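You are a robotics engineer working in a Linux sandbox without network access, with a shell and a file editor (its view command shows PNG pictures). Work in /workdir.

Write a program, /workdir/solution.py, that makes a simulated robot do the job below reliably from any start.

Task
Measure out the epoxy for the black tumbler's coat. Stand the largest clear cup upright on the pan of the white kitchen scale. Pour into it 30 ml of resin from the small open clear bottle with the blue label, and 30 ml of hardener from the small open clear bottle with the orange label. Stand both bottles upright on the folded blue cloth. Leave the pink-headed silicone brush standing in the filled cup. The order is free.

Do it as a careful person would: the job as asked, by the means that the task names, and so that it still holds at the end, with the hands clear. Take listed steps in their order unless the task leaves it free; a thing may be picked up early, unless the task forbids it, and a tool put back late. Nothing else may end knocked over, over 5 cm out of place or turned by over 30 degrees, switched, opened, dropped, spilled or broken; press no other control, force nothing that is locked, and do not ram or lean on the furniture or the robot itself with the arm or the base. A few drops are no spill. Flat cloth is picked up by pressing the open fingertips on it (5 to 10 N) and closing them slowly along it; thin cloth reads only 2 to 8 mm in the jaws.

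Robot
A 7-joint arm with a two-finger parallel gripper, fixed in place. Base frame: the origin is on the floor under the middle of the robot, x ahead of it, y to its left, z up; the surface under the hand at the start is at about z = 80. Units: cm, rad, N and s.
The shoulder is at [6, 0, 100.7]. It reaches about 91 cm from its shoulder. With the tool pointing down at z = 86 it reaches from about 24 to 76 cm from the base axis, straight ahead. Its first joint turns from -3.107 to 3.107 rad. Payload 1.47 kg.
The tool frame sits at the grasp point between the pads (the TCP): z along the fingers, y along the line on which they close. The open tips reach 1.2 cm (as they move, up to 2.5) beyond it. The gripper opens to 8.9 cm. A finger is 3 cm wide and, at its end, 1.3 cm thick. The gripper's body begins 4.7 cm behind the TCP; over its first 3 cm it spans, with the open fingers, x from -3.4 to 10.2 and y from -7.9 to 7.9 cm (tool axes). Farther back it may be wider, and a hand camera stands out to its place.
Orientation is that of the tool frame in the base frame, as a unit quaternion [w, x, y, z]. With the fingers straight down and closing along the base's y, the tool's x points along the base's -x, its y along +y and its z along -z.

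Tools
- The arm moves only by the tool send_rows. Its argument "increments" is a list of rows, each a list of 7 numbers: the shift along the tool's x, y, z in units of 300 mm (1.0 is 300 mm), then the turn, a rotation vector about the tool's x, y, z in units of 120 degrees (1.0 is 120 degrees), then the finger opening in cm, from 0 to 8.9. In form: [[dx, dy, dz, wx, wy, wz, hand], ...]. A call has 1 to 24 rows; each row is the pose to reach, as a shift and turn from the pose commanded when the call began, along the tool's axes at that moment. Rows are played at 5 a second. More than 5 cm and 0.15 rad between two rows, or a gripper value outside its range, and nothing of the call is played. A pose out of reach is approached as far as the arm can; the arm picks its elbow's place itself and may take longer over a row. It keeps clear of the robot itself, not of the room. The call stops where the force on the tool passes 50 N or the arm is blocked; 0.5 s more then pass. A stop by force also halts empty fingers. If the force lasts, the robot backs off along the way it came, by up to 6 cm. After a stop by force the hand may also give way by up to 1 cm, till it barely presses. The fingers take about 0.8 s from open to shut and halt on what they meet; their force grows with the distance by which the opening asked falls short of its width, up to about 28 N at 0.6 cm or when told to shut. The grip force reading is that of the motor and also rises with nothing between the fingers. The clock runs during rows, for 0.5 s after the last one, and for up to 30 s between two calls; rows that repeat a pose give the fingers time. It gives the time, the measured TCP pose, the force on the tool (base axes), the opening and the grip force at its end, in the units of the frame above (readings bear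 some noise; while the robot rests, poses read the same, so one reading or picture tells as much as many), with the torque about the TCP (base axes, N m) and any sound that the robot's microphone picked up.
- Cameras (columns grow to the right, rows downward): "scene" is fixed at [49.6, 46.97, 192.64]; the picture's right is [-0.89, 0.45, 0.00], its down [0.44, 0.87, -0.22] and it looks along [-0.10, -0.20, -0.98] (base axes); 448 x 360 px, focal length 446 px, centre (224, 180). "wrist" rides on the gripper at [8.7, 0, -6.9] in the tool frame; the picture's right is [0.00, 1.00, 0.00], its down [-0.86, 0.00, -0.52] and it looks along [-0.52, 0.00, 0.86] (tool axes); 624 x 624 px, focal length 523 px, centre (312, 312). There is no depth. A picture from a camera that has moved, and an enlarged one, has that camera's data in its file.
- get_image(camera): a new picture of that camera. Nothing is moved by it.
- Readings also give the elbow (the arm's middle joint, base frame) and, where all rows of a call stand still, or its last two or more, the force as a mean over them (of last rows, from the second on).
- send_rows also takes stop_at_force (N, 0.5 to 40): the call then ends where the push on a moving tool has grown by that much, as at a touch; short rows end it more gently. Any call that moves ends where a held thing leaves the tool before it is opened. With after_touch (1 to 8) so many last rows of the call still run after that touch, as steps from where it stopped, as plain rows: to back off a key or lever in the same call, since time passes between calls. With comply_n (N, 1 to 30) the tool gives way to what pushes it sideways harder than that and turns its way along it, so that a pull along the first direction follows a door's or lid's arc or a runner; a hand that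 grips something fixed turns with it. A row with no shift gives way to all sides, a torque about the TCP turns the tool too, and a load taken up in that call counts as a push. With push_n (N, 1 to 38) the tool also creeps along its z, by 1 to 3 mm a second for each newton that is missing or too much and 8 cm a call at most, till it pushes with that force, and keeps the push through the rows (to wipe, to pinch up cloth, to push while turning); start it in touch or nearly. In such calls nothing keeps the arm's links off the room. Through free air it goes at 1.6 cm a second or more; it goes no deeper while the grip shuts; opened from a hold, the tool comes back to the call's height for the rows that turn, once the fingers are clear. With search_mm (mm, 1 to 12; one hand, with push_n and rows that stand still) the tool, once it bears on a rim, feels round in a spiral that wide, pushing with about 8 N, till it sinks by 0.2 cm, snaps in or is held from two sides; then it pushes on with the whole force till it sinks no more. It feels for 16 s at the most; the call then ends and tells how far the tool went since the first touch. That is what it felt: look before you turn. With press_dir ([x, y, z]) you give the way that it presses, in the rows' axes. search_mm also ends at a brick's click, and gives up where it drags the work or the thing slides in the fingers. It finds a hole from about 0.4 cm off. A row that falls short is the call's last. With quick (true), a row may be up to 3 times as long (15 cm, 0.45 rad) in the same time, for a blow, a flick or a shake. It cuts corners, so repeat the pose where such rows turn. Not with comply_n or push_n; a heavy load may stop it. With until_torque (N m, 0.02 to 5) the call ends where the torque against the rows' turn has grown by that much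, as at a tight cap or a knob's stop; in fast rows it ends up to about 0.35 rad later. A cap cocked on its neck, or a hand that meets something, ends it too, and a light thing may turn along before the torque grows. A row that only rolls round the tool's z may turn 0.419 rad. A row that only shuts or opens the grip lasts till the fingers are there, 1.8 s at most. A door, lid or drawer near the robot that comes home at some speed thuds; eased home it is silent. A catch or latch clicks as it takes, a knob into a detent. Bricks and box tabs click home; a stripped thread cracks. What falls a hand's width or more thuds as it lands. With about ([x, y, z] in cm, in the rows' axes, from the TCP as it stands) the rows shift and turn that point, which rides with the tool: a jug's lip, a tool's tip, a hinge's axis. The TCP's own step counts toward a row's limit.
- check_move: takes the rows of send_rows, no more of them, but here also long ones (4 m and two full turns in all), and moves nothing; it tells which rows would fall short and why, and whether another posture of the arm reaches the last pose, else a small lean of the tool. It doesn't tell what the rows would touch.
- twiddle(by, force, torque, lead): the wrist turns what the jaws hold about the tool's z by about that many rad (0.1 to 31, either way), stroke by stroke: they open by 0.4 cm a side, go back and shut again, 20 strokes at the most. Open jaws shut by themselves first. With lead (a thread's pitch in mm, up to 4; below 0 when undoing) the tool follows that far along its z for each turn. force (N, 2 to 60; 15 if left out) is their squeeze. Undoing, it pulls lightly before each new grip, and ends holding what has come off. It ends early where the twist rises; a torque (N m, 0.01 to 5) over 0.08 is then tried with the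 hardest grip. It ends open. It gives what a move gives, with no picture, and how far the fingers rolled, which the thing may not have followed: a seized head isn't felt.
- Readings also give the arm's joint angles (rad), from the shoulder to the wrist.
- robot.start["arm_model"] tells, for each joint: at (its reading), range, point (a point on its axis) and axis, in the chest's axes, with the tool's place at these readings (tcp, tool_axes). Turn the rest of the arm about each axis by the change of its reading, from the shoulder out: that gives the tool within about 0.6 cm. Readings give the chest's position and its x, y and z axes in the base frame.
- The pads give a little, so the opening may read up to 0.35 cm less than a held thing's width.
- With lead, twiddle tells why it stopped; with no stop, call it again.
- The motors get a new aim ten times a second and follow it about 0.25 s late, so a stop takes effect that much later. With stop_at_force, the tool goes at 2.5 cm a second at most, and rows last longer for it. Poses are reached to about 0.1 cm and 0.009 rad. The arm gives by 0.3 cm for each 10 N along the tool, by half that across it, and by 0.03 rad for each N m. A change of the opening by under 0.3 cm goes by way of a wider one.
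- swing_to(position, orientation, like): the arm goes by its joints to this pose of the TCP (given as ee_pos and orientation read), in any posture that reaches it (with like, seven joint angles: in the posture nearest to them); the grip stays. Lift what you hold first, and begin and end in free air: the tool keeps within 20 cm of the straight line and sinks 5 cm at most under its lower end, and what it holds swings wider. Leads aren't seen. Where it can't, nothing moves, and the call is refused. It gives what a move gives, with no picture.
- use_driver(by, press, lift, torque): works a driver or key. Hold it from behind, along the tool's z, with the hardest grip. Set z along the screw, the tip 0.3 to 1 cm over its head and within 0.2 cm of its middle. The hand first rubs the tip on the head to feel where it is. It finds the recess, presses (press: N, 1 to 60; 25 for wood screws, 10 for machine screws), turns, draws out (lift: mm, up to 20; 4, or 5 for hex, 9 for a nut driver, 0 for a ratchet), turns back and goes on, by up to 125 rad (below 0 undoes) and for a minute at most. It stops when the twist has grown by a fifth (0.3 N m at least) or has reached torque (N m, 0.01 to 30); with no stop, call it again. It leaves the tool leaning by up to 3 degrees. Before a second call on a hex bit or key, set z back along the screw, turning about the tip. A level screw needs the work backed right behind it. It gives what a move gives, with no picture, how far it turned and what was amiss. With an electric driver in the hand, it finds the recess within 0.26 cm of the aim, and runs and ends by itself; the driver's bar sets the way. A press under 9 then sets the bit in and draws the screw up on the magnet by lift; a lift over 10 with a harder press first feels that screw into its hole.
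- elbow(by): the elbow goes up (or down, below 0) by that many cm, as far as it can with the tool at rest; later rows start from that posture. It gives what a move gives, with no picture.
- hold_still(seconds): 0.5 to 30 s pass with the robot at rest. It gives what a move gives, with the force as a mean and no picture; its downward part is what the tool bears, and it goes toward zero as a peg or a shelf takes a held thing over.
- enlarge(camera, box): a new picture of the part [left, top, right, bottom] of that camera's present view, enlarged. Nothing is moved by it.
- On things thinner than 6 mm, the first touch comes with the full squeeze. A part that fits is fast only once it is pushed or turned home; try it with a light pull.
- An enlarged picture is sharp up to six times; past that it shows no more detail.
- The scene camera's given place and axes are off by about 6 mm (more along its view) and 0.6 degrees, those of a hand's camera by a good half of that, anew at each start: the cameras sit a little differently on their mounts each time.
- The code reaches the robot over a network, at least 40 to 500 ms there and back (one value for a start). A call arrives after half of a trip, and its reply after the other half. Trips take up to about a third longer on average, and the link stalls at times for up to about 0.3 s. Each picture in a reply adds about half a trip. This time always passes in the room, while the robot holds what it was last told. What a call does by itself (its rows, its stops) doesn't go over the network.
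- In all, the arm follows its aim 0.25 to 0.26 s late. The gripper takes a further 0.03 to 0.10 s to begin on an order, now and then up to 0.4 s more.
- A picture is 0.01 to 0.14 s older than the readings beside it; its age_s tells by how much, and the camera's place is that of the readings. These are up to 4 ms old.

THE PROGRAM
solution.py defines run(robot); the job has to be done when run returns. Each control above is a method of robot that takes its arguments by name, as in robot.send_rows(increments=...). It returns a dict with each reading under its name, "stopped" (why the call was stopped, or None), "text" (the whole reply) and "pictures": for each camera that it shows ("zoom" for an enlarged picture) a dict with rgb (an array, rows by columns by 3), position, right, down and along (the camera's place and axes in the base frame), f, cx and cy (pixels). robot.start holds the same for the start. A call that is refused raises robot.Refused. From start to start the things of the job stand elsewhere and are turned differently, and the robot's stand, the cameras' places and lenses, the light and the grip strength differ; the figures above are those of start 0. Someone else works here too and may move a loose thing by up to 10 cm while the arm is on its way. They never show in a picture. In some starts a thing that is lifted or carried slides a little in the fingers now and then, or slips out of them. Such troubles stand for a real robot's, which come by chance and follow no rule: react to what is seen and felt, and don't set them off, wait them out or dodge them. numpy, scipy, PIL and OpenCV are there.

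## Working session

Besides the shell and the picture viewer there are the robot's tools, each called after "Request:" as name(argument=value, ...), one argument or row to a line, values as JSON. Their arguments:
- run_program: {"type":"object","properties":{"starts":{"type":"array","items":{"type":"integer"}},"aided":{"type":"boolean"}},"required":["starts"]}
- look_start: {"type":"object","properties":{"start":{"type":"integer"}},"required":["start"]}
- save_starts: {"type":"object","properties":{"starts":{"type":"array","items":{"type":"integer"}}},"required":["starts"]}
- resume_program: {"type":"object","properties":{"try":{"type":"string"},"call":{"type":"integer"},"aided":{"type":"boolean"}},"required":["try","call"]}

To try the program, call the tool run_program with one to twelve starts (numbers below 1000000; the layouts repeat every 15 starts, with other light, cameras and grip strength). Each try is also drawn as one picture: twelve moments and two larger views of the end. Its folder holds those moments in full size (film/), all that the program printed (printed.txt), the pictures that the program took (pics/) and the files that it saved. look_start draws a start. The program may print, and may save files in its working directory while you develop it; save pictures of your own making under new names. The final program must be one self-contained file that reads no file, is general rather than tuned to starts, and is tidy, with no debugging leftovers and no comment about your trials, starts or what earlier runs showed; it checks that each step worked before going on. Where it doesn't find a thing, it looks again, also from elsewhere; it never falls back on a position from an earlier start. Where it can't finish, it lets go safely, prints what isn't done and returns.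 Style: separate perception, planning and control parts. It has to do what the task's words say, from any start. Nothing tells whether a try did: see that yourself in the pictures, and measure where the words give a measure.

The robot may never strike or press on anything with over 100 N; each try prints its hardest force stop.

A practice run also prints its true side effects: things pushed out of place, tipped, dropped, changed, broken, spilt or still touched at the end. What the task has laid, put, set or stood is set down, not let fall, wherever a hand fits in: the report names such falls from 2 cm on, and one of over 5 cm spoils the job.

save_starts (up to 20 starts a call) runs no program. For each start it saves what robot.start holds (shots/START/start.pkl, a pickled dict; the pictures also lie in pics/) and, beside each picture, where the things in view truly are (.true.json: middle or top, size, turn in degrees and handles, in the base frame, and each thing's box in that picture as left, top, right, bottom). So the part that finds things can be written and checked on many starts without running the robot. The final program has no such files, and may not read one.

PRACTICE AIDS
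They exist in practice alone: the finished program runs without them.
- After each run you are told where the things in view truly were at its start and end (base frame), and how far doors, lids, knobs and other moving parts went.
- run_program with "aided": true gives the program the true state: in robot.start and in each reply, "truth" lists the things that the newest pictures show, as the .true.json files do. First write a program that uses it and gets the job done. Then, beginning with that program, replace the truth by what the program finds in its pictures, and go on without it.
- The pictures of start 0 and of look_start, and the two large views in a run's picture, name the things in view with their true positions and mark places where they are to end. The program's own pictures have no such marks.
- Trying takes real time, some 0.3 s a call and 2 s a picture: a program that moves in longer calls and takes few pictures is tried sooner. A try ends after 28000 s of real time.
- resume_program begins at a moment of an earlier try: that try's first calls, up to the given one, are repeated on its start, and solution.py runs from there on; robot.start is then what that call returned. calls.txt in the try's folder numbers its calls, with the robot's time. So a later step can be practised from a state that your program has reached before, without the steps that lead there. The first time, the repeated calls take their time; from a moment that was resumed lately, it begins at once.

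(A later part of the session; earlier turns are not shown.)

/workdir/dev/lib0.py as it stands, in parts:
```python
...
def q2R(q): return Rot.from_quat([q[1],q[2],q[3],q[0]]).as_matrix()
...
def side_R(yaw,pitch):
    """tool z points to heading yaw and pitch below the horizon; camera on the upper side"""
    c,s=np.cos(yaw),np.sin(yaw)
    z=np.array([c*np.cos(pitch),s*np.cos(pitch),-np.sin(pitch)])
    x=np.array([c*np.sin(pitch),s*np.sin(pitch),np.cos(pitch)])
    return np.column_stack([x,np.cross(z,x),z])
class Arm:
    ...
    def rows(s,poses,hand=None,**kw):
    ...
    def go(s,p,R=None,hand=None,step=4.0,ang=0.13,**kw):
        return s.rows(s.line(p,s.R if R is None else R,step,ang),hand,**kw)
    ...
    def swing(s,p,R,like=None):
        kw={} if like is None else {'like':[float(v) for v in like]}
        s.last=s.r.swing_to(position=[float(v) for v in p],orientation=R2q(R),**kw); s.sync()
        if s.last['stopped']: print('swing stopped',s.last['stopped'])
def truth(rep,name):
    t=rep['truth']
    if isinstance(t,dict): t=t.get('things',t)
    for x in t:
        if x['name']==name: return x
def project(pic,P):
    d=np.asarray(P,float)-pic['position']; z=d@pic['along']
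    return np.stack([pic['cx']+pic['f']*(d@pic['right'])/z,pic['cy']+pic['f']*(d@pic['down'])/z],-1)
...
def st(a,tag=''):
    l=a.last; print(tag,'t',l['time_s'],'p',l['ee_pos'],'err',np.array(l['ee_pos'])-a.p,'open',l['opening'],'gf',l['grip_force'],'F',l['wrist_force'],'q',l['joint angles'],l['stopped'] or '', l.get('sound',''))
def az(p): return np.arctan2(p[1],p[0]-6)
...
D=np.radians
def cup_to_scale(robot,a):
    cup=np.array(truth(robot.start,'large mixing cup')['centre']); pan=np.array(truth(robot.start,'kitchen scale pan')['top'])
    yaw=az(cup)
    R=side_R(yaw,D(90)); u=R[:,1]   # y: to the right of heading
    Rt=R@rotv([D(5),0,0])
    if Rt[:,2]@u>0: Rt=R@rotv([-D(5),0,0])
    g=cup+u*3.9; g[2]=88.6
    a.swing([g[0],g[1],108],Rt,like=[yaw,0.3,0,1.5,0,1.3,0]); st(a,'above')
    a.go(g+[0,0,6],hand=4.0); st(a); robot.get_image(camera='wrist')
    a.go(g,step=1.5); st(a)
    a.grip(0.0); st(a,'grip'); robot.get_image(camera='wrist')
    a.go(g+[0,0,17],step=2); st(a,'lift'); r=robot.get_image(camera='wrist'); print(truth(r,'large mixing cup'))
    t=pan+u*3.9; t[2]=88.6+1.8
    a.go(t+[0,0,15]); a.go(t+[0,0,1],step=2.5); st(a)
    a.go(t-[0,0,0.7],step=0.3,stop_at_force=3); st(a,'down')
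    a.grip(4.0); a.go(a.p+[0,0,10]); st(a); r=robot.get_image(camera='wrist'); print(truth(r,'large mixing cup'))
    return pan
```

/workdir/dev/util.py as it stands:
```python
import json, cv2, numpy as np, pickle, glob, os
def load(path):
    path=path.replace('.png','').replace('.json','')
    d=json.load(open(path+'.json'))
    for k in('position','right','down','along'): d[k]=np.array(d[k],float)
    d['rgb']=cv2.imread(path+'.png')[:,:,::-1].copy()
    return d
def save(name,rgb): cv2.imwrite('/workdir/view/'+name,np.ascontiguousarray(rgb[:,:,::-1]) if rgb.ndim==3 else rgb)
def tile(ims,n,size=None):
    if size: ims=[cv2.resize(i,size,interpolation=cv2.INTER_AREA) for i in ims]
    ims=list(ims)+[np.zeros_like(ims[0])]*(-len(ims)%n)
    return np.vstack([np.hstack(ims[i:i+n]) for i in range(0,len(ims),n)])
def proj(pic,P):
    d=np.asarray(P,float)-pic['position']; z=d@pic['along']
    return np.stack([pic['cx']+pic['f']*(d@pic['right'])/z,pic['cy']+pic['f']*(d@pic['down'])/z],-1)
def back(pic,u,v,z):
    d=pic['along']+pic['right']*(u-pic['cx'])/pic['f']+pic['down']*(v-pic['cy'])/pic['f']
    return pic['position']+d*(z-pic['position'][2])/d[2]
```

```bash
cd /workdir; sed -i 's/R=side_R(yaw,D(90)); u=R/R=side_R(yaw,D(65)); u=R/; s/Rt=R@rotv(\[D(5),0,0\])/hd=np.array([np.cos(yaw),np.sin(yaw),0]); Rt=rotv(hd*D(5))@R/; s/if Rt\[:,2\]@u>0: Rt=R@rotv(\[-D(5),0,0\])/if Rt[:,2]@u>0: Rt=rotv(-hd*D(5))@R/; s/g=cup+u\*3.9; g\[2\]=88.6/g=cup+u*3.9-hd*0.5; g[2]=88.6/; s/t=pan+u\*3.9; t/t=pan+u*3.9-hd*0.5; t/' dev/lib0.py; cat dev/lib0.py dev/e2.py > solution.py
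```

```text
(no output)
```

Request:
run_program(
  starts=[0],
  aided=true,
)

```text
start 0: the program ran to its end; ended at 82 s after 48 calls; force stops 0; side effects: resin bottle is still touched; picture: runs/005_start0/film.png
truly, at the start (base frame, cm): large mixing cup middle [67.7, 19.2, 84.5], turned -126.0 degrees; kitchen scale pan top [50.1, 35.9, 81.8], turned -45.0 degrees; fast resin bottle middle [27.9, 40.7, 86.9], turned -146.0 degrees; folded cleaning cloth middle [21.0, 57.5, 81.0], turned -122.0 degrees; fast hardener bottle middle [64.3, 29.3, 86.9], turned -47.0 degrees; silicone brush middle [67.7, 2.7, 80.5], turned -45.0 degrees; big cup top [67.7, 19.2, 80.4], turned -126.0 degrees; kitchen scale tare button middle [46.6, 24.7, 81.9], slid to -0.0 (shut 0.0, open 0.2); kitchen scale middle [48.8, 34.6, 80.9], turned -45.0 degrees
truly, at the end (base frame, cm): large mixing cup middle [50.2, 35.6, 86.3], turned -124.0 degrees; kitchen scale pan top [50.1, 35.9, 81.8], turned -45.0 degrees; fast resin bottle middle [47.4, 35.5, 99.0], turned -140.0 degrees; folded cleaning cloth middle [21.0, 57.5, 81.0], turned -122.0 degrees; fast hardener bottle middle [64.3, 29.3, 86.9], turned -47.0 degrees; silicone brush middle [67.7, 2.7, 80.5], turned -45.0 degrees; big cup top [50.2, 35.6, 82.2], turned -124.0 degrees; kitchen scale middle [48.8, 34.6, 80.9], turned -45.0 degrees; kitchen scale tare button middle [46.6, 24.7, 81.9], slid to -0.0 (shut 0.0, open 0.2); mixing cup middle [45.6, 62.6, 83.3], turned -49.0 degrees; drive socket middle [66.9, 60.3, 89.6], turned to 0.0 degrees (shut 0.0, open 360.0); cup turner middle [71.8, 55.4, 86.9], turned -45.0 degrees; turner arm middle [78.1, 49.1, 89.6], turned 135.0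 degrees; mixing cup middle [40.3, 69.3, 83.3], turned -63.0 degrees; black tumbler middle [85.9, 41.3, 89.5], turned 135.0 degrees
truly, parts that move: kitchen scale tare button slides from 0 (shut) to 2 (open) mm: -0 at the start, -0 to -0 on the way, -0 at the end; drive socket turns from 0 (shut) to 360 (open) degrees: 0 at the start, 0 to 0 on the way, 0 at the end
5, 1.374, 0.494]  
78 t 63.2 p [42.4, 34.18, 93.57] err [ 0.    0.06 -0.06] open 5.18 gf 27.9 F [-0.7, 0.1, -1.0] q [0.443, 0.361, 0.29, 1.653, 0.052, 1.415, 0.489]  
80 t 66.6 p [42.36, 34.18, 93.62] err [-0.04  0.06 -0.17] open 5.18 gf 27.7 F [0.0, -0.2, -1.8] q [0.443, 0.394, 0.29, 1.607, 0.058, 1.466, 0.489]  
82 t 70.0 p [42.33, 34.21, 93.83] err [-0.07  0.09 -0.12] open 5.18 gf 27.8 F [-0.1, 0.2, -1.9] q [0.44, 0.421, 0.29, 1.567, 0.066, 1.511, 0.485]  
84 t 73.5 p [42.4, 34.18, 94.02] err [-0.01  0.05 -0.09] open 5.18 gf 27.8 F [-0.1, -0.2, -1.0] q [0.44, 0.45, 0.29, 1.522, 0.07, 1.559, 0.487]  
[{'name': 'large mixing cup', 'centre': [50.2, 35.6, 86.3], 'size': [8.4, 8.2, 9.0], 'yaw': -124.0, 'tilt': 0, 'foot_top_z': [81.8, 90.8]}, {'name': 'kitchen scale pan', 'top': [50.1, 35.9, 81.8], 'size': [14.6, 14.0], 'yaw': -45.0}, {'name': 'fast resin bottle', 'centre': [41.7, 34.0, 94.0], 'size': [5.2, 5.2, 13.8], 'yaw': -89.0, 'tilt': 84, 'foot_top_z': [89.7, 98.2]}, {'name': 'folded cleaning cloth', 'centre': [21.0, 57.5, 81.0], 'size': [16.1, 16.8, 2.0], 'yaw': -122.0, 'tilt': 0, 'foot_top_z': [79.9, 82.1]}, {'name': 'fast hardener bottle', 'centre': [64.3, 29.3, 86.9], 'size': [5.2, 5.2, 13.8], 'yaw': -47.0, 'tilt': 0, 'foot_top_z': [80.0, 93.8]}, {'name': 'silicone brush', 'centre': [67.7, 2.7, 80.5], 'size': [1.9, 1.1, 15.5], 'yaw': -45.0, 'tilt': 90, 'foot_top_z': [79.8, 81.2]}, {'name': 'big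 cup', 'top': [50.2, 35.6, 82.2], 'size': [4.7, 4.7], 'yaw': -124.0}, {'name': 'kitchen scale', 'centre': [48.8, 34.6, 80.9], 'size': [17.0, 22.0, 1.8], 'yaw': -45.0, 'tilt': 0, 'foot_top_z': [80.0, 81.8]}, {'name': 'kitchen scale tare button', 'centre': [46.6, 24.7, 81.9], 'handles': [[46.6, 24.7, 82.1]], 'moves': 'slides', 'axis': [0.0, 0.0, -1.0], 'now': -0.0, 'shut_open': [0.0, 0.2]}, {'name': 'mixing cup', 'centre': [45.6, 62.6, 83.3], 'size': [6.2, 6.0, 6.6], 'yaw': -49.0, 'tilt': 0, 'foot_top_z': [80.0, 86.6]}, {'name': 'mixing cup', 'centre': [40.3, 69.3, 83.3], 'size': [6.2, 6.0, 6.6], 'yaw': -63.0, 'tilt': 0, 'foot_top_z': [80.0, 86.6]}, {'name': 'cup turner', 'centre': [71.8, 55.4, 86.9], 'size': [33.7, 12.3, 13.9], 'yaw': -45.0, 'tilt': 0, 'foot_top_z': [80.0, 93.8]}, {'name': 'turner arm', 'centre': [78.1, 49.1, 89.6], 'size': [6.5, 6.5, 33.4], 'yaw': 135.0, 'tilt': 90, 'foot_top_z': [86.3, 92.9]}]
up t 81.0 p [47.46, 35.51, 99.7] err [-0.04  0.21  0.  ] open 5.18 gf 28.2 F [0.5, -0.8, -1.5] q [0.302, -0.103, 0.478, 2.334, -1.691, 0.447, 2.049]
```

```bash
cd /workdir; cut -c1-230 runs/005_start0/printed.txt | grep -v "^\[{"; cat > dev/sheet.py <<'EOF'
import sys; sys.path.insert(0,'/workdir/dev')
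from util import *
run,cam,n,sz=sys.argv[1],sys.argv[2],int(sys.argv[3]),int(sys.argv[4])
fs=sorted(glob.glob(f'/workdir/runs/{run}*/pics/*_{cam}.png'))
if len(sys.argv)>5:
    a=sys.argv[5]
    fs=eval('fs['+a+']') if ':' in a else [f for f in fs if int(os.path.basename(f).split('_')[0]) in map(int,a.split(','))]
ims=[]
for f in fs:
    im=cv2.imread(f)[:,:,::-1]; im=cv2.resize(im,(sz,sz*im.shape[0]//im.shape[1]),interpolation=cv2.INTER_AREA).copy()
    cv2.putText(im,os.path.basename(f)[:3],(4,18),0,0.6,(255,255,0),2); ims.append(im)
save('a.png',tile(ims,n))
EOF
python3 dev/sheet.py 005 wrist 5 380 1:
```

```text
above t 3.4 p [68.43, 15.34, 107.97] err [0. 0. 0.] open 8.88 gf 0.1 F [-0.4, 0.2, -0.3] q [0.511, 0.255, -0.351, 1.569, 0.265, 0.922, -0.211]  
 t 4.9 p [68.23, 15.18, 94.74] err [-0.15 -0.15  0.14] open 4.0 gf 0.0 F [0.4, 0.3, 0.8] q [0.475, 0.335, -0.284, 1.836, 0.382, 0.578, -0.335]  
 t 7.7 p [68.09, 15.23, 88.81] err [-0.29 -0.1   0.21] open 4.0 gf 0.0 F [0.5, -0.2, -0.8] q [0.438, 0.417, -0.225, 1.894, 0.463, 0.443, -0.412]  
grip t 10.2 p [68.12, 15.22, 88.82] err [-0.26 -0.11  0.22] open 0.87 gf 28.0 F [0.8, 0.1, 0.7] q [0.438, 0.417, -0.225, 1.894, 0.464, 0.443, -0.414]  
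lift t 13.2 p [68.28, 15.17, 105.64] err [-0.1  -0.16  0.04] open 0.87 gf 27.7 F [-0.2, 0.1, -0.7] q [0.468, 0.246, -0.298, 1.642, 0.264, 0.85, -0.222]  
{'name': 'large mixing cup', 'centre': [67.5, 18.9, 101.5], 'size': [8.4, 8.2, 9.0], 'yaw': -120.0, 'tilt': 2, 'foot_top_z': [96.9, 106.1]}
 t 17.8 p [50.89, 31.97, 91.5] err [ 0.11 -0.06  0.1 ] open 0.87 gf 28.0 F [0.9, -1.0, 0.2] q [0.705, 0.096, -0.082, 2.26, -0.152, 0.346, 0.473]  
STOPPED stopped in row 5: the force on the tool changed by as much as was asked; the commanded pose now lies on the row's line, as far along as the tool got
down t 19.7 p [50.77, 31.98, 90.63] err [0. 0. 0.] open 0.87 gf 28.1 F [-0.3, -0.5, -0.6] q [0.705, 0.112, -0.082, 2.271, -0.157, 0.321, 0.48] stopped in row 5: the force on the tool changed by as much as was asked; the commanded 
 t 22.6 p [50.54, 31.81, 100.86] err [-0.23 -0.17  0.23] open 3.95 gf 0.0 F [0.7, -0.2, 0.4] q [0.696, -0.051, -0.061, 2.142, -0.113, 0.613, 0.431]  
{'name': 'large mixing cup', 'centre': [50.2, 35.6, 86.3], 'size': [8.4, 8.2, 9.0], 'yaw': -124.0, 'tilt': 0, 'foot_top_z': [81.8, 90.8]}
 t 27.1 p [20.27, 40.08, 107.81] err [ 0.11  0.29 -0.19] open 8.83 gf 0.0 F [0.4, -0.4, -0.8] q [0.92, -0.257, 0.344, 1.998, -0.075, 1.312, 1.155]  
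 t 29.3 p [20.21, 39.94, 99.84] err [ 0.05  0.15 -0.16] open 8.88 gf 0.1 F [-0.4, 0.1, 0.2] q [0.766, -0.307, 0.859, 2.431, -0.967, 1.07, 2.054]  
pre t 30.6 p [20.08, 39.74, 91.73] err [-0.08 -0.05 -0.27] open 8.88 gf 0.0 F [0.1, -0.6, -0.8] q [0.689, -0.047, 0.988, 2.471, -1.192, 1.138, 2.358]  
 t 32.9 p [27.92, 40.92, 87.58] err [0.02 0.22 0.08] open 8.88 gf 0.1 F [0.0, -0.5, 0.3] q [0.606, 0.178, 0.866, 2.431, -1.51, 1.127, 2.459]  
grip t 35.2 p [27.89, 40.88, 87.6] err [-0.01  0.18  0.1 ] open 5.18 gf 27.7 F [-0.5, -0.1, 0.5] q [0.606, 0.176, 0.866, 2.433, -1.51, 1.126, 2.459]  
lift t 38.1 p [27.86, 40.8, 100.55] err [-0.04  0.1   0.05] open 5.18 gf 27.8 F [0.0, -0.7, -2.2] q [0.606, -0.269, 0.794, 2.409, -1.101, 0.925, 2.002]  
{'name': 'fast resin bottle', 'centre': [27.8, 40.8, 99.9], 'size': [5.2, 5.2, 13.8], 'yaw': -146.0, 'tilt': 0, 'foot_top_z': [93.0, 106.8]}
over t 41.2 p [47.23, 35.31, 99.63] err [-0.27  0.01 -0.07] open 5.18 gf 27.7 F [-0.7, 0.8, -1.7] q [0.314, -0.11, 0.471, 2.344, -1.677, 0.452, 2.04]  
60 t 46.1 p [42.73, 34.31, 94.35] err [-0.02  0.11 -0.01] open 5.18 gf 27.5 F [0.4, -0.2, -1.9] q [0.471, 0.138, 0.293, 1.951, -0.042, 1.061, 0.553]  
66 t 49.5 p [42.5, 34.28, 93.79] err [-0.07  0.12 -0.09] open 5.18 gf 27.6 F [0.8, -0.4, -1.3] q [0.461, 0.206, 0.293, 1.866, -0.005, 1.169, 0.524]  
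70 t 53.0 p [42.39, 34.24, 93.74] err [-0.09  0.1  -0.05] open 5.18 gf 28.2 F [-0.6, 0.0, -1.6] q [0.456, 0.251, 0.291, 1.803, 0.016, 1.248, 0.513]  
73 t 56.4 p [42.38, 34.23, 93.67] err [-0.05  0.1  -0.06] open 5.18 gf 27.4 F [-0.2, -0.2, -2.1] q [0.45, 0.29, 0.291, 1.749, 0.031, 1.311, 0.503]  
76 t 59.8 p [42.35, 34.18, 93.62] err [-0.06  0.06 -0.05] open 5.18 gf 27.3 F [0.4, -0.2, -1.5] q [0.445, 0.332, 0.29, 1.693, 0.045, 1.374, 0.494]  
78 t 63.2 p [42.4, 34.18, 93.57] err [ 0.    0.06 -0.06] open 5.18 gf 27.9 F [-0.7, 0.1, -1.0] q [0.443, 0.361, 0.29, 1.653, 0.052, 1.415, 0.489]  
80 t 66.6 p [42.36, 34.18, 93.62] err [-0.04  0.06 -0.17] open 5.18 gf 27.7 F [0.0, -0.2, -1.8] q [0.443, 0.394, 0.29, 1.607, 0.058, 1.466, 0.489]  
82 t 70.0 p [42.33, 34.21, 93.83] err [-0.07  0.09 -0.12] open 5.18 gf 27.8 F [-0.1, 0.2, -1.9] q [0.44, 0.421, 0.29, 1.567, 0.066, 1.511, 0.485]  
84 t 73.5 p [42.4, 34.18, 94.02] err [-0.01  0.05 -0.09] open 5.18 gf 27.8 F [-0.1, -0.2, -1.0] q [0.44, 0.45, 0.29, 1.522, 0.07, 1.559, 0.487]  
up t 81.0 p [47.46, 35.51, 99.7] err [-0.04  0.21  0.  ] open 5.18 gf 28.2 F [0.5, -0.8, -1.5] q [0.302, -0.103, 0.478, 2.334, -1.691, 0.447, 2.049]  
```

View /workdir/view/a.png

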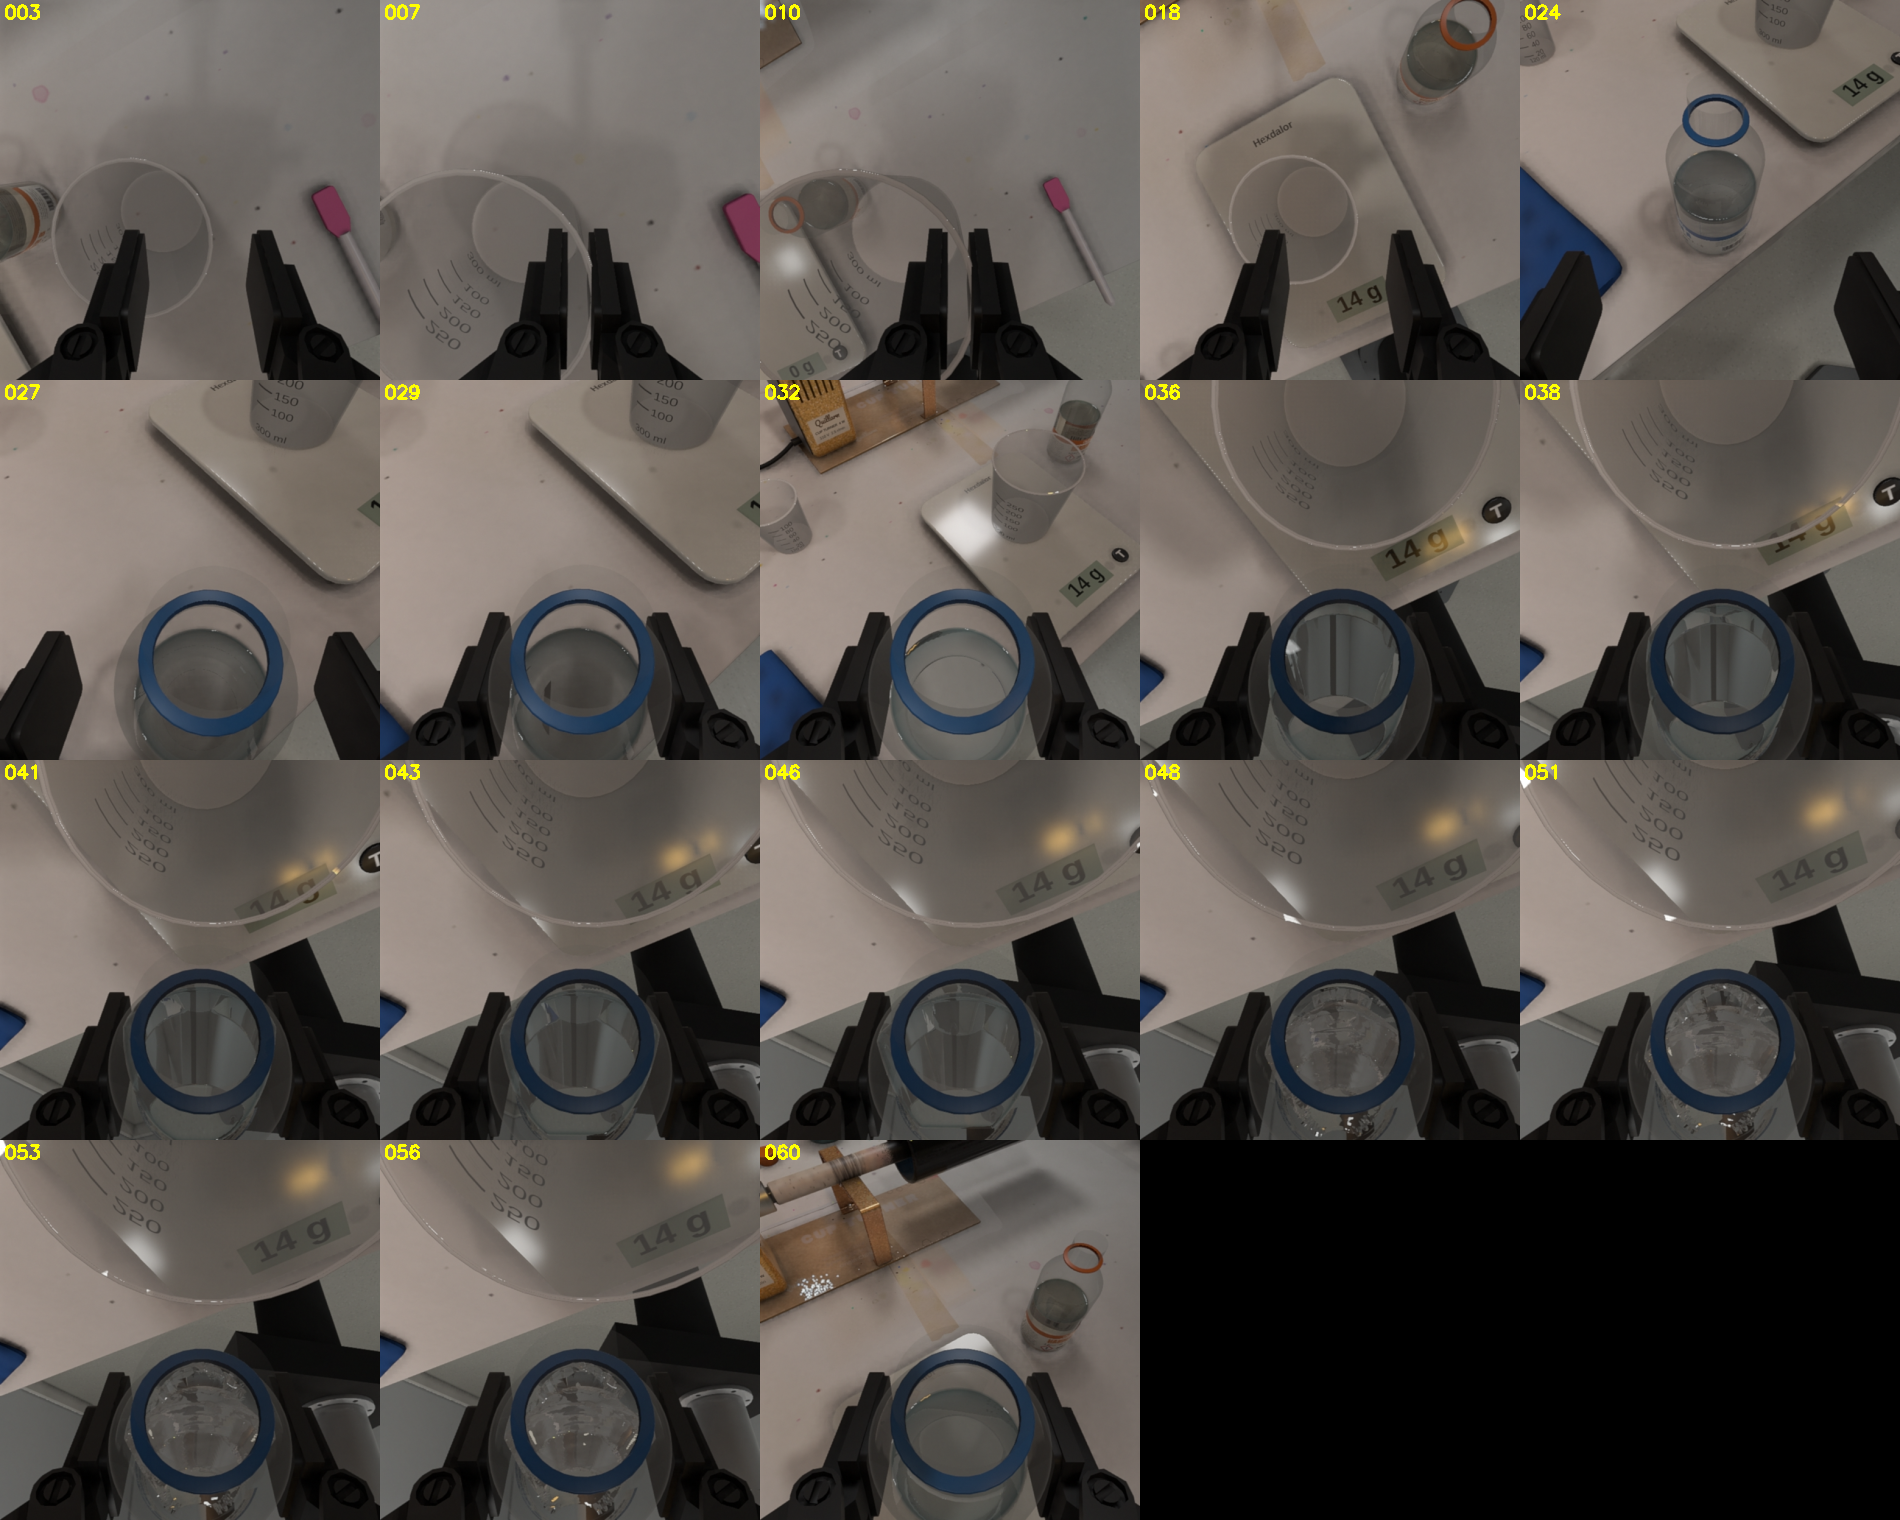

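```bash
cd /workdir; tail -8 runs/005_start0/calls.txt; cat > dev/e3.py <<'EOF'
def run(robot):
    a=Arm(robot); a.hand=0
    pan=np.array([50.1,35.9,81.8]); P=D(30); R=side_R(0,P)
    lipT=R.T@np.array([1.17,0,6.3])
    h=D(45)-D(32); hd=np.array([np.cos(h),np.sin(h),0])
    def pose(th):
        Rr=side_R(h,P+D(th)); z=np.interp(th,[0,30,50,65,78,90],[106,104,98.5,95.5,93.8,93.4])
        lip=pan-hd*1.5; lip[2]=z
        return lip-Rr@lipT,Rr
    a.p,a.R=pose(84)
    prev=84
    for th in (86,87,88,89,90,91,92,93,94):
        a.rows([pose(t) for t in np.linspace(prev,th,3)[1:]]+[pose(th)]*3); prev=th
        r=robot.get_image(camera='wrist'); print(th,a.last['time_s'],np.degrees(np.arctan2(-q2R(a.last['orientation'])[2,2],q2R(a.last['orientation'])[2,0]))-30,[k for k in a.last if k not in robot.start])
        a.last=robot.hold_still(seconds=2.5); r=robot.get_image(camera='wrist'); print('   ',a.last['time_s'])
    a.rows([pose(t) for t in np.arange(92,79,-3.)]); st(a,'up'); robot.get_image(camera='wrist')
    robot.hold_still(seconds=3); r=robot.get_image(camera='wrist'); print(r['text'],truth(r,'large mixing cup'))
EOF
cat dev/lib0.py dev/e3.py > solution.py
```

```text
41 70.0 s send_rows
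42 70.3 s get_image
43 73.5 s send_rows
44 73.8 s get_image
45 79.5 s send_rows
46 81.0 s send_rows
47 81.3 s get_image
48 81.7 s get_image
```

Request:
resume_program(
  try="runs/005_start0",
  call=43,
  aided=true,
)

```text
start 0: the program ran to its end; ended at 131 s after 40 calls; force stops 0; side effects: resin bottle tipped; resin bottle is still touched; picture: runs/006_start0/film.png
truly, at the start (base frame, cm): large mixing cup middle [67.7, 19.2, 84.5], turned -126.0 degrees; kitchen scale pan top [50.1, 35.9, 81.8], turned -45.0 degrees; fast resin bottle middle [27.9, 40.7, 86.9], turned -146.0 degrees; folded cleaning cloth middle [21.0, 57.5, 81.0], turned -122.0 degrees; fast hardener bottle middle [64.3, 29.3, 86.9], turned -47.0 degrees; silicone brush middle [67.7, 2.7, 80.5], turned -45.0 degrees; big cup top [67.7, 19.2, 80.4], turned -126.0 degrees; kitchen scale tare button middle [46.6, 24.7, 81.9], slid to -0.0 (shut 0.0, open 0.2); kitchen scale middle [48.8, 34.6, 80.9], turned -45.0 degrees
truly, at the end (base frame, cm): large mixing cup middle [50.2, 35.7, 86.3], turned -125.0 degrees; fast resin bottle middle [41.8, 34.1, 93.6], turned -95.0 degrees; folded cleaning cloth middle [21.0, 57.5, 81.0], turned -122.0 degrees; fast hardener bottle middle [64.3, 29.3, 86.9], turned -47.0 degrees; silicone brush middle [67.7, 2.7, 80.5], turned -45.0 degrees; kitchen scale middle [48.8, 34.6, 80.9], turned -45.0 degrees; kitchen scale tare button middle [46.6, 24.7, 81.9], slid to -0.0 (shut 0.0, open 0.2); mixing cup middle [45.6, 62.6, 83.3], turned -49.0 degrees; mixing cup middle [40.3, 69.3, 83.3], turned -63.0 degrees; cup turner middle [71.8, 55.4, 86.9], turned -45.0 degrees; turner arm middle [78.1, 49.1, 89.6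], turned 135.0 degrees
truly, parts that move: kitchen scale tare button slides from 0 (shut) to 2 (open) mm: -0 at the start, -0 to -0 on the way, -0 at the end
86 73.2 85.80814273046994 []
    76.9
87 79.1 86.7842980806613 []
    82.9
88 85.0 87.82399933555932 []
    88.7
89 90.9 89.02717065362158 []
    94.5
90 96.8 89.9940397458338 []
    100.4
91 102.6 90.80769772443107 []
    106.3
92 108.4 91.78325151099874 []
    112.1
93 114.2 93.04455100546603 []
    117.9
94 120.0 94.06776339390369 []
    123.8
up t 125.9 p [42.42, 34.24, 93.65] err [ 0.02  0.12 -0.14] open 5.18 gf 27.7 F [-0.3, 0.5, -1.4] q [0.447, 0.398, 0.288, 1.6, 0.056, 1.47, 0.49]  
taken {'name': 'large mixing cup', 'centre': [50.2, 35.7, 86.3], 'size': [8.4, 8.2, 9.0], 'yaw': -125.0, 'tilt': 0, 'foot_top_z': [81.8, 90.8]}
```

```bash
cd /workdir; python3 dev/sheet.py 006 wrist 5 380 -20:
```

```text
(no output)
```

View /workdir/view/a.png

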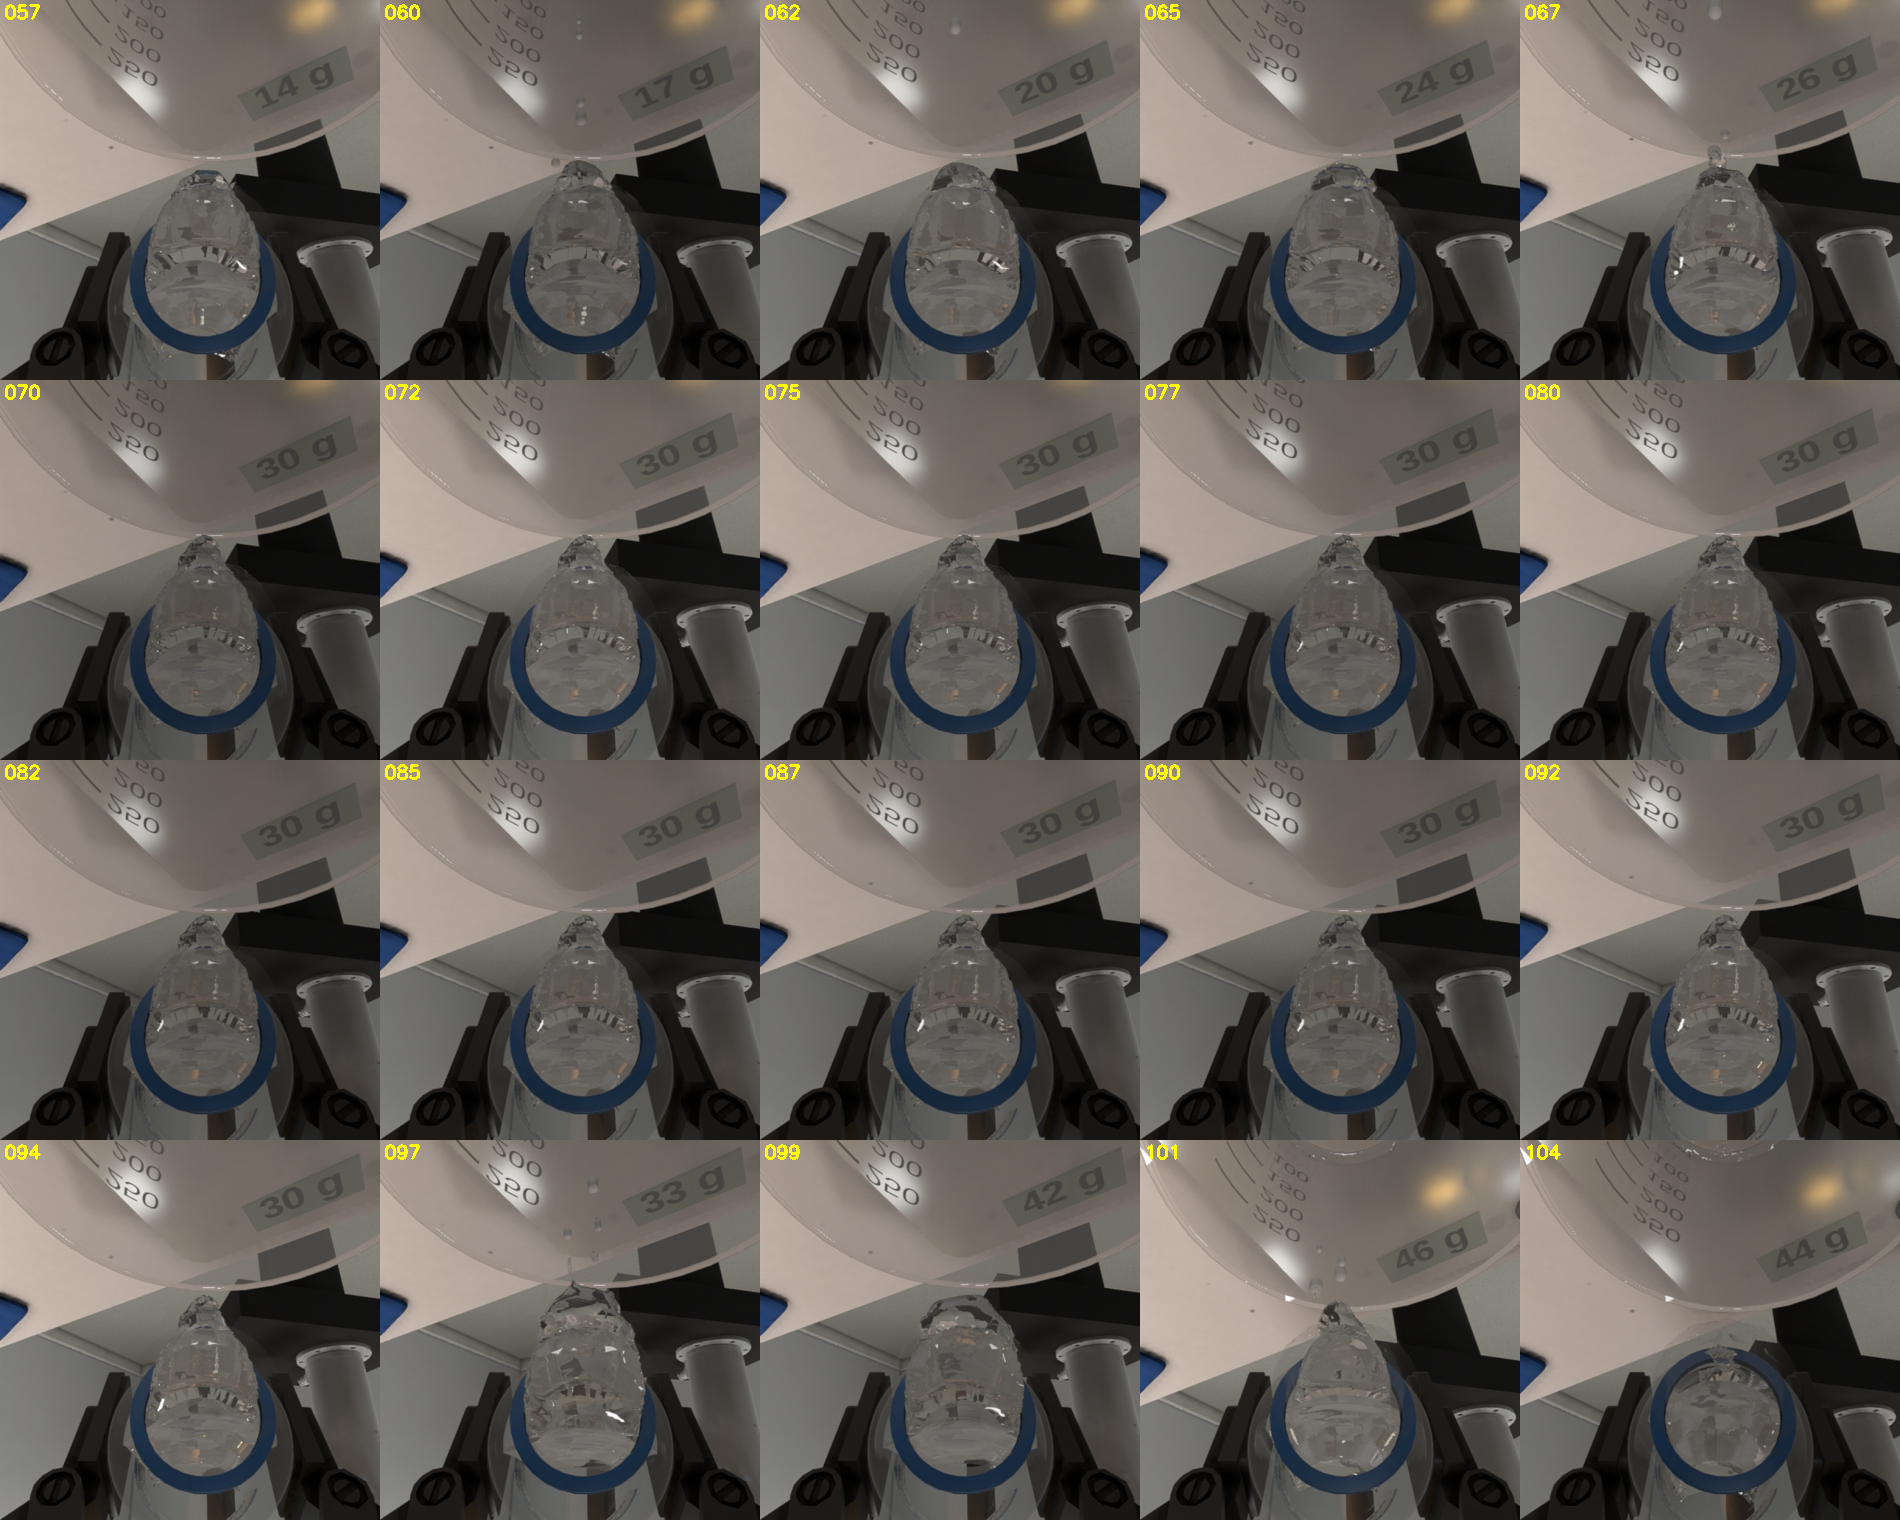

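```bash
cd /workdir; cat > dev/e4.py <<'EOF'
def run(robot):
    a=Arm(robot)
    b=np.array(truth(robot.start,'fast resin bottle')['centre']); 
    for name,offs in (('fast resin bottle',(-75,-20,30)),('fast hardener bottle',(-30,20,75))):
      b=np.array(truth(robot.start,name)['centre']); b[2]=83.5
      for off in offs:
        R=side_R(az(b)+D(off),D(12)); p=b-R[:,2]*14; p[2]=90
        try: a.swing(p+[0,0,12],R)
        except robot.Refused as e: print(e); continue
        a.go(p)
        pic=robot.get_image(camera='wrist')['pictures']['wrist']
        u,v=project(pic,b)
        robot.enlarge(camera='wrist',box=[int(u-75),int(v-75),int(u+75),int(v+75)])
        a.go(p+[0,0,14])
EOF
cat dev/lib0.py dev/e4.py > solution.py
```

```text
(no output)
```

Request:
run_program(
  starts=[4,2],
  aided=true,
)

```text
start 4: the program ran to its end; ended at 49 s after 30 calls; force stops 0; side effects: none; picture: runs/007_start4/film.png
truly, at the start (base frame, cm): large mixing cup middle [80.3, 16.7, 84.5], turned 25.0 degrees; kitchen scale pan top [46.5, 39.5, 81.8], turned -45.0 degrees; fast resin bottle middle [30.5, 47.9, 86.9], turned 94.0 degrees; folded cleaning cloth middle [18.1, 61.5, 81.0], turned 142.0 degrees; fast hardener bottle middle [58.6, 25.8, 86.9], turned -71.0 degrees; silicone brush middle [64.1, 6.2, 80.5], turned -45.0 degrees; big cup top [80.3, 16.7, 80.4], turned 25.0 degrees; kitchen scale tare button middle [43.1, 28.2, 81.9], slid to -0.0 (shut 0.0, open 0.2); kitchen scale middle [45.2, 38.2, 80.9], turned -45.0 degrees
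truly, at the end (base frame, cm): large mixing cup middle [80.3, 16.7, 84.5], turned 25.0 degrees; kitchen scale pan top [46.5, 39.5, 81.8], turned -45.0 degrees; fast resin bottle middle [30.5, 47.9, 86.9], turned 94.0 degrees; folded cleaning cloth middle [18.1, 61.5, 81.0], turned 142.0 degrees; fast hardener bottle middle [58.6, 25.8, 86.9], turned -71.0 degrees; silicone brush middle [64.1, 6.2, 80.5], turned -45.0 degrees; big cup top [80.3, 16.7, 80.4], turned 25.0 degrees; kitchen scale tare button middle [43.1, 28.2, 81.9], slid to -0.0 (shut 0.0, open 0.2); ink bottle cap middle [92.7, 15.5, 87.3], turned -41.0 degrees; kitchen scale middle [45.2, 38.2, 80.9], turned -45.0 degrees; white ink bottle middle [92.7, 15.5, 84.3], turned -41.0 degrees; ink bottle cap middle [96.3, 11.3, 87.3], turned -26.0 degrees; black tumbler middle [82.4, 44.9, 89.5], turned 135.0 degrees; teal ink bottle middle [96.3, 11.3, 84.3], turned -26.0 degrees; turner arm middle [74.6, 52.7, 89.6], turned 135.0 degrees; ink bottle cap middle [100.3, 7.3, 87.3], turned -25.0 degrees
truly, parts that move: kitchen scale tare button slides from 0 (shut) to 2 (open) mm: -0 at the start, -0 to -0 on the way, -0 at the end; turner switch turns from -12 (shut) to 12 (open) degrees: -12 at the start, -12 to -12 on the way, -12 at the end; drive socket turns from 0 (shut) to 360 (open) degrees: 0 at the start, 0 to 0 on the way, 0 at the end
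ERR 0.41595265484262434 0.0034633442969335413 time_s: 9.8
ee_pos: [17.33, 50.44, 104.13]
orientation: [0.066, 0.773, -0.081, 0.625]
wrist_force: [-0.6, -0.5, -0.9]
ft_torque: [0.0, -0.05, 0.01]
opening: 8.89
grip_force: 0.0
joint angles: [1.782, 0.454, 0.049, 1.656, -1.154, 1.852, 2.224]
elbow: [2.33, 17.07, 124.91]
joints allow a turn about the tool's z of: [0.873, -5.236]
chest position: [0.01, -0.0, 100.71]
chest axes: [[1.0, 0.0, 0.0], [0.0, 1.0, -0.0001], [0.0, 0.0001, 1.0]]
ERR 0.4440932219470414 0.0 time_s: 15.9
ee_pos: [20.86, 38.48, 104.19]
orientation: [-0.231, 0.723, 0.285, 0.586]
wrist_force: [-0.2, -0.1, -0.1]
ft_torque: [0.0, -0.01, 0.0]
opening: 8.89
grip_force: 0.1
joint angles: [1.566, -0.681, -0.087, 2.852, -1.944, 0.813, 2.208]
elbow: [6.25, -14.45, 126.78]
joints allow a turn about the tool's z of: [0.873, -5.585]
chest position: [0.01, -0.01, 100.71]
chest axes: [[1.0, 0.0, 0.0], [0.0, 1.0, 0.0], [0.0, 0.0, 1.0]]
ERR 0.4804048241408041 0.005789312060894737 time_s: 33.9
ee_pos: [45.0, 26.52, 103.57]
orientation: [0.021, 0.778, -0.028, 0.628]
wrist_force: [-0.3, 0.7, -0.6]
ft_torque: [-0.03, 0.01, 0.04]
opening: 8.89
grip_force: 0.1
joint angles: [1.038, -0.302, -0.072, 2.588, -1.778, 1.047, 2.279]
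elbow: [4.41, -3.44, 130.3]
joints allow a turn about the tool's z of: [0.698, -5.236]
chest position: [0.01, -0.01, 100.71]
chest axes: [[1.0, 0.0, 0.0], [0.0, 1.0, 0.0], [0.0, 0.0, 1.0]]

start 2: the program ran to its end; ended at 49 s after 30 calls; force stops 0; side effects: none; picture: runs/007_start2/film.png
truly, at the start (base frame, cm): large mixing cup middle [59.6, 10.4, 84.5], turned -139.0 degrees; kitchen scale pan top [46.5, 32.4, 81.8], turned -45.0 degrees; fast resin bottle middle [36.5, 48.2, 86.9], turned 18.0 degrees; folded cleaning cloth middle [16.6, 55.1, 81.0], turned 65.0 degrees; fast hardener bottle middle [51.8, 16.2, 86.9], turned 154.0 degrees; silicone brush middle [64.1, -0.8, 80.5], turned -45.0 degrees; big cup top [59.6, 10.4, 80.4], turned -139.0 degrees; kitchen scale tare button middle [43.1, 21.2, 81.9], slid to -0.0 (shut 0.0, open 0.2); kitchen scale middle [45.2, 31.1, 80.9], turned -45.0 degrees
truly, at the end (base frame, cm): large mixing cup middle [59.6, 10.4, 84.5], turned -139.0 degrees; kitchen scale pan top [46.5, 32.4, 81.8], turned -45.0 degrees; fast resin bottle middle [36.5, 48.2, 86.9], turned 18.0 degrees; folded cleaning cloth middle [16.6, 55.1, 81.0], turned 65.0 degrees; fast hardener bottle middle [51.8, 16.2, 86.9], turned 154.0 degrees; silicone brush middle [64.1, -0.8, 80.5], turned -45.0 degrees; big cup top [59.6, 10.4, 80.4], turned -139.0 degrees; kitchen scale tare button middle [43.1, 21.2, 81.9], slid to -0.0 (shut 0.0, open 0.2); kitchen scale middle [45.2, 31.1, 80.9], turned -45.0 degrees
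truly, parts that move: kitchen scale tare button slides from 0 (shut) to 2 (open) mm: -0 at the start, -0 to -0 on the way, -0 at the end; turner switch turns from -12 (shut) to 12 (open) degrees: -12 at the start, -12 to -12 on the way, -12 at the end; drive socket turns from 0 (shut) to 360 (open) degrees: 0 at the start, 0 to 0 on the way, 0 at the end
```

```bash
cd /workdir; python3 dev/sheet.py 007 zoom 4 470
```

```text
(no output)
```

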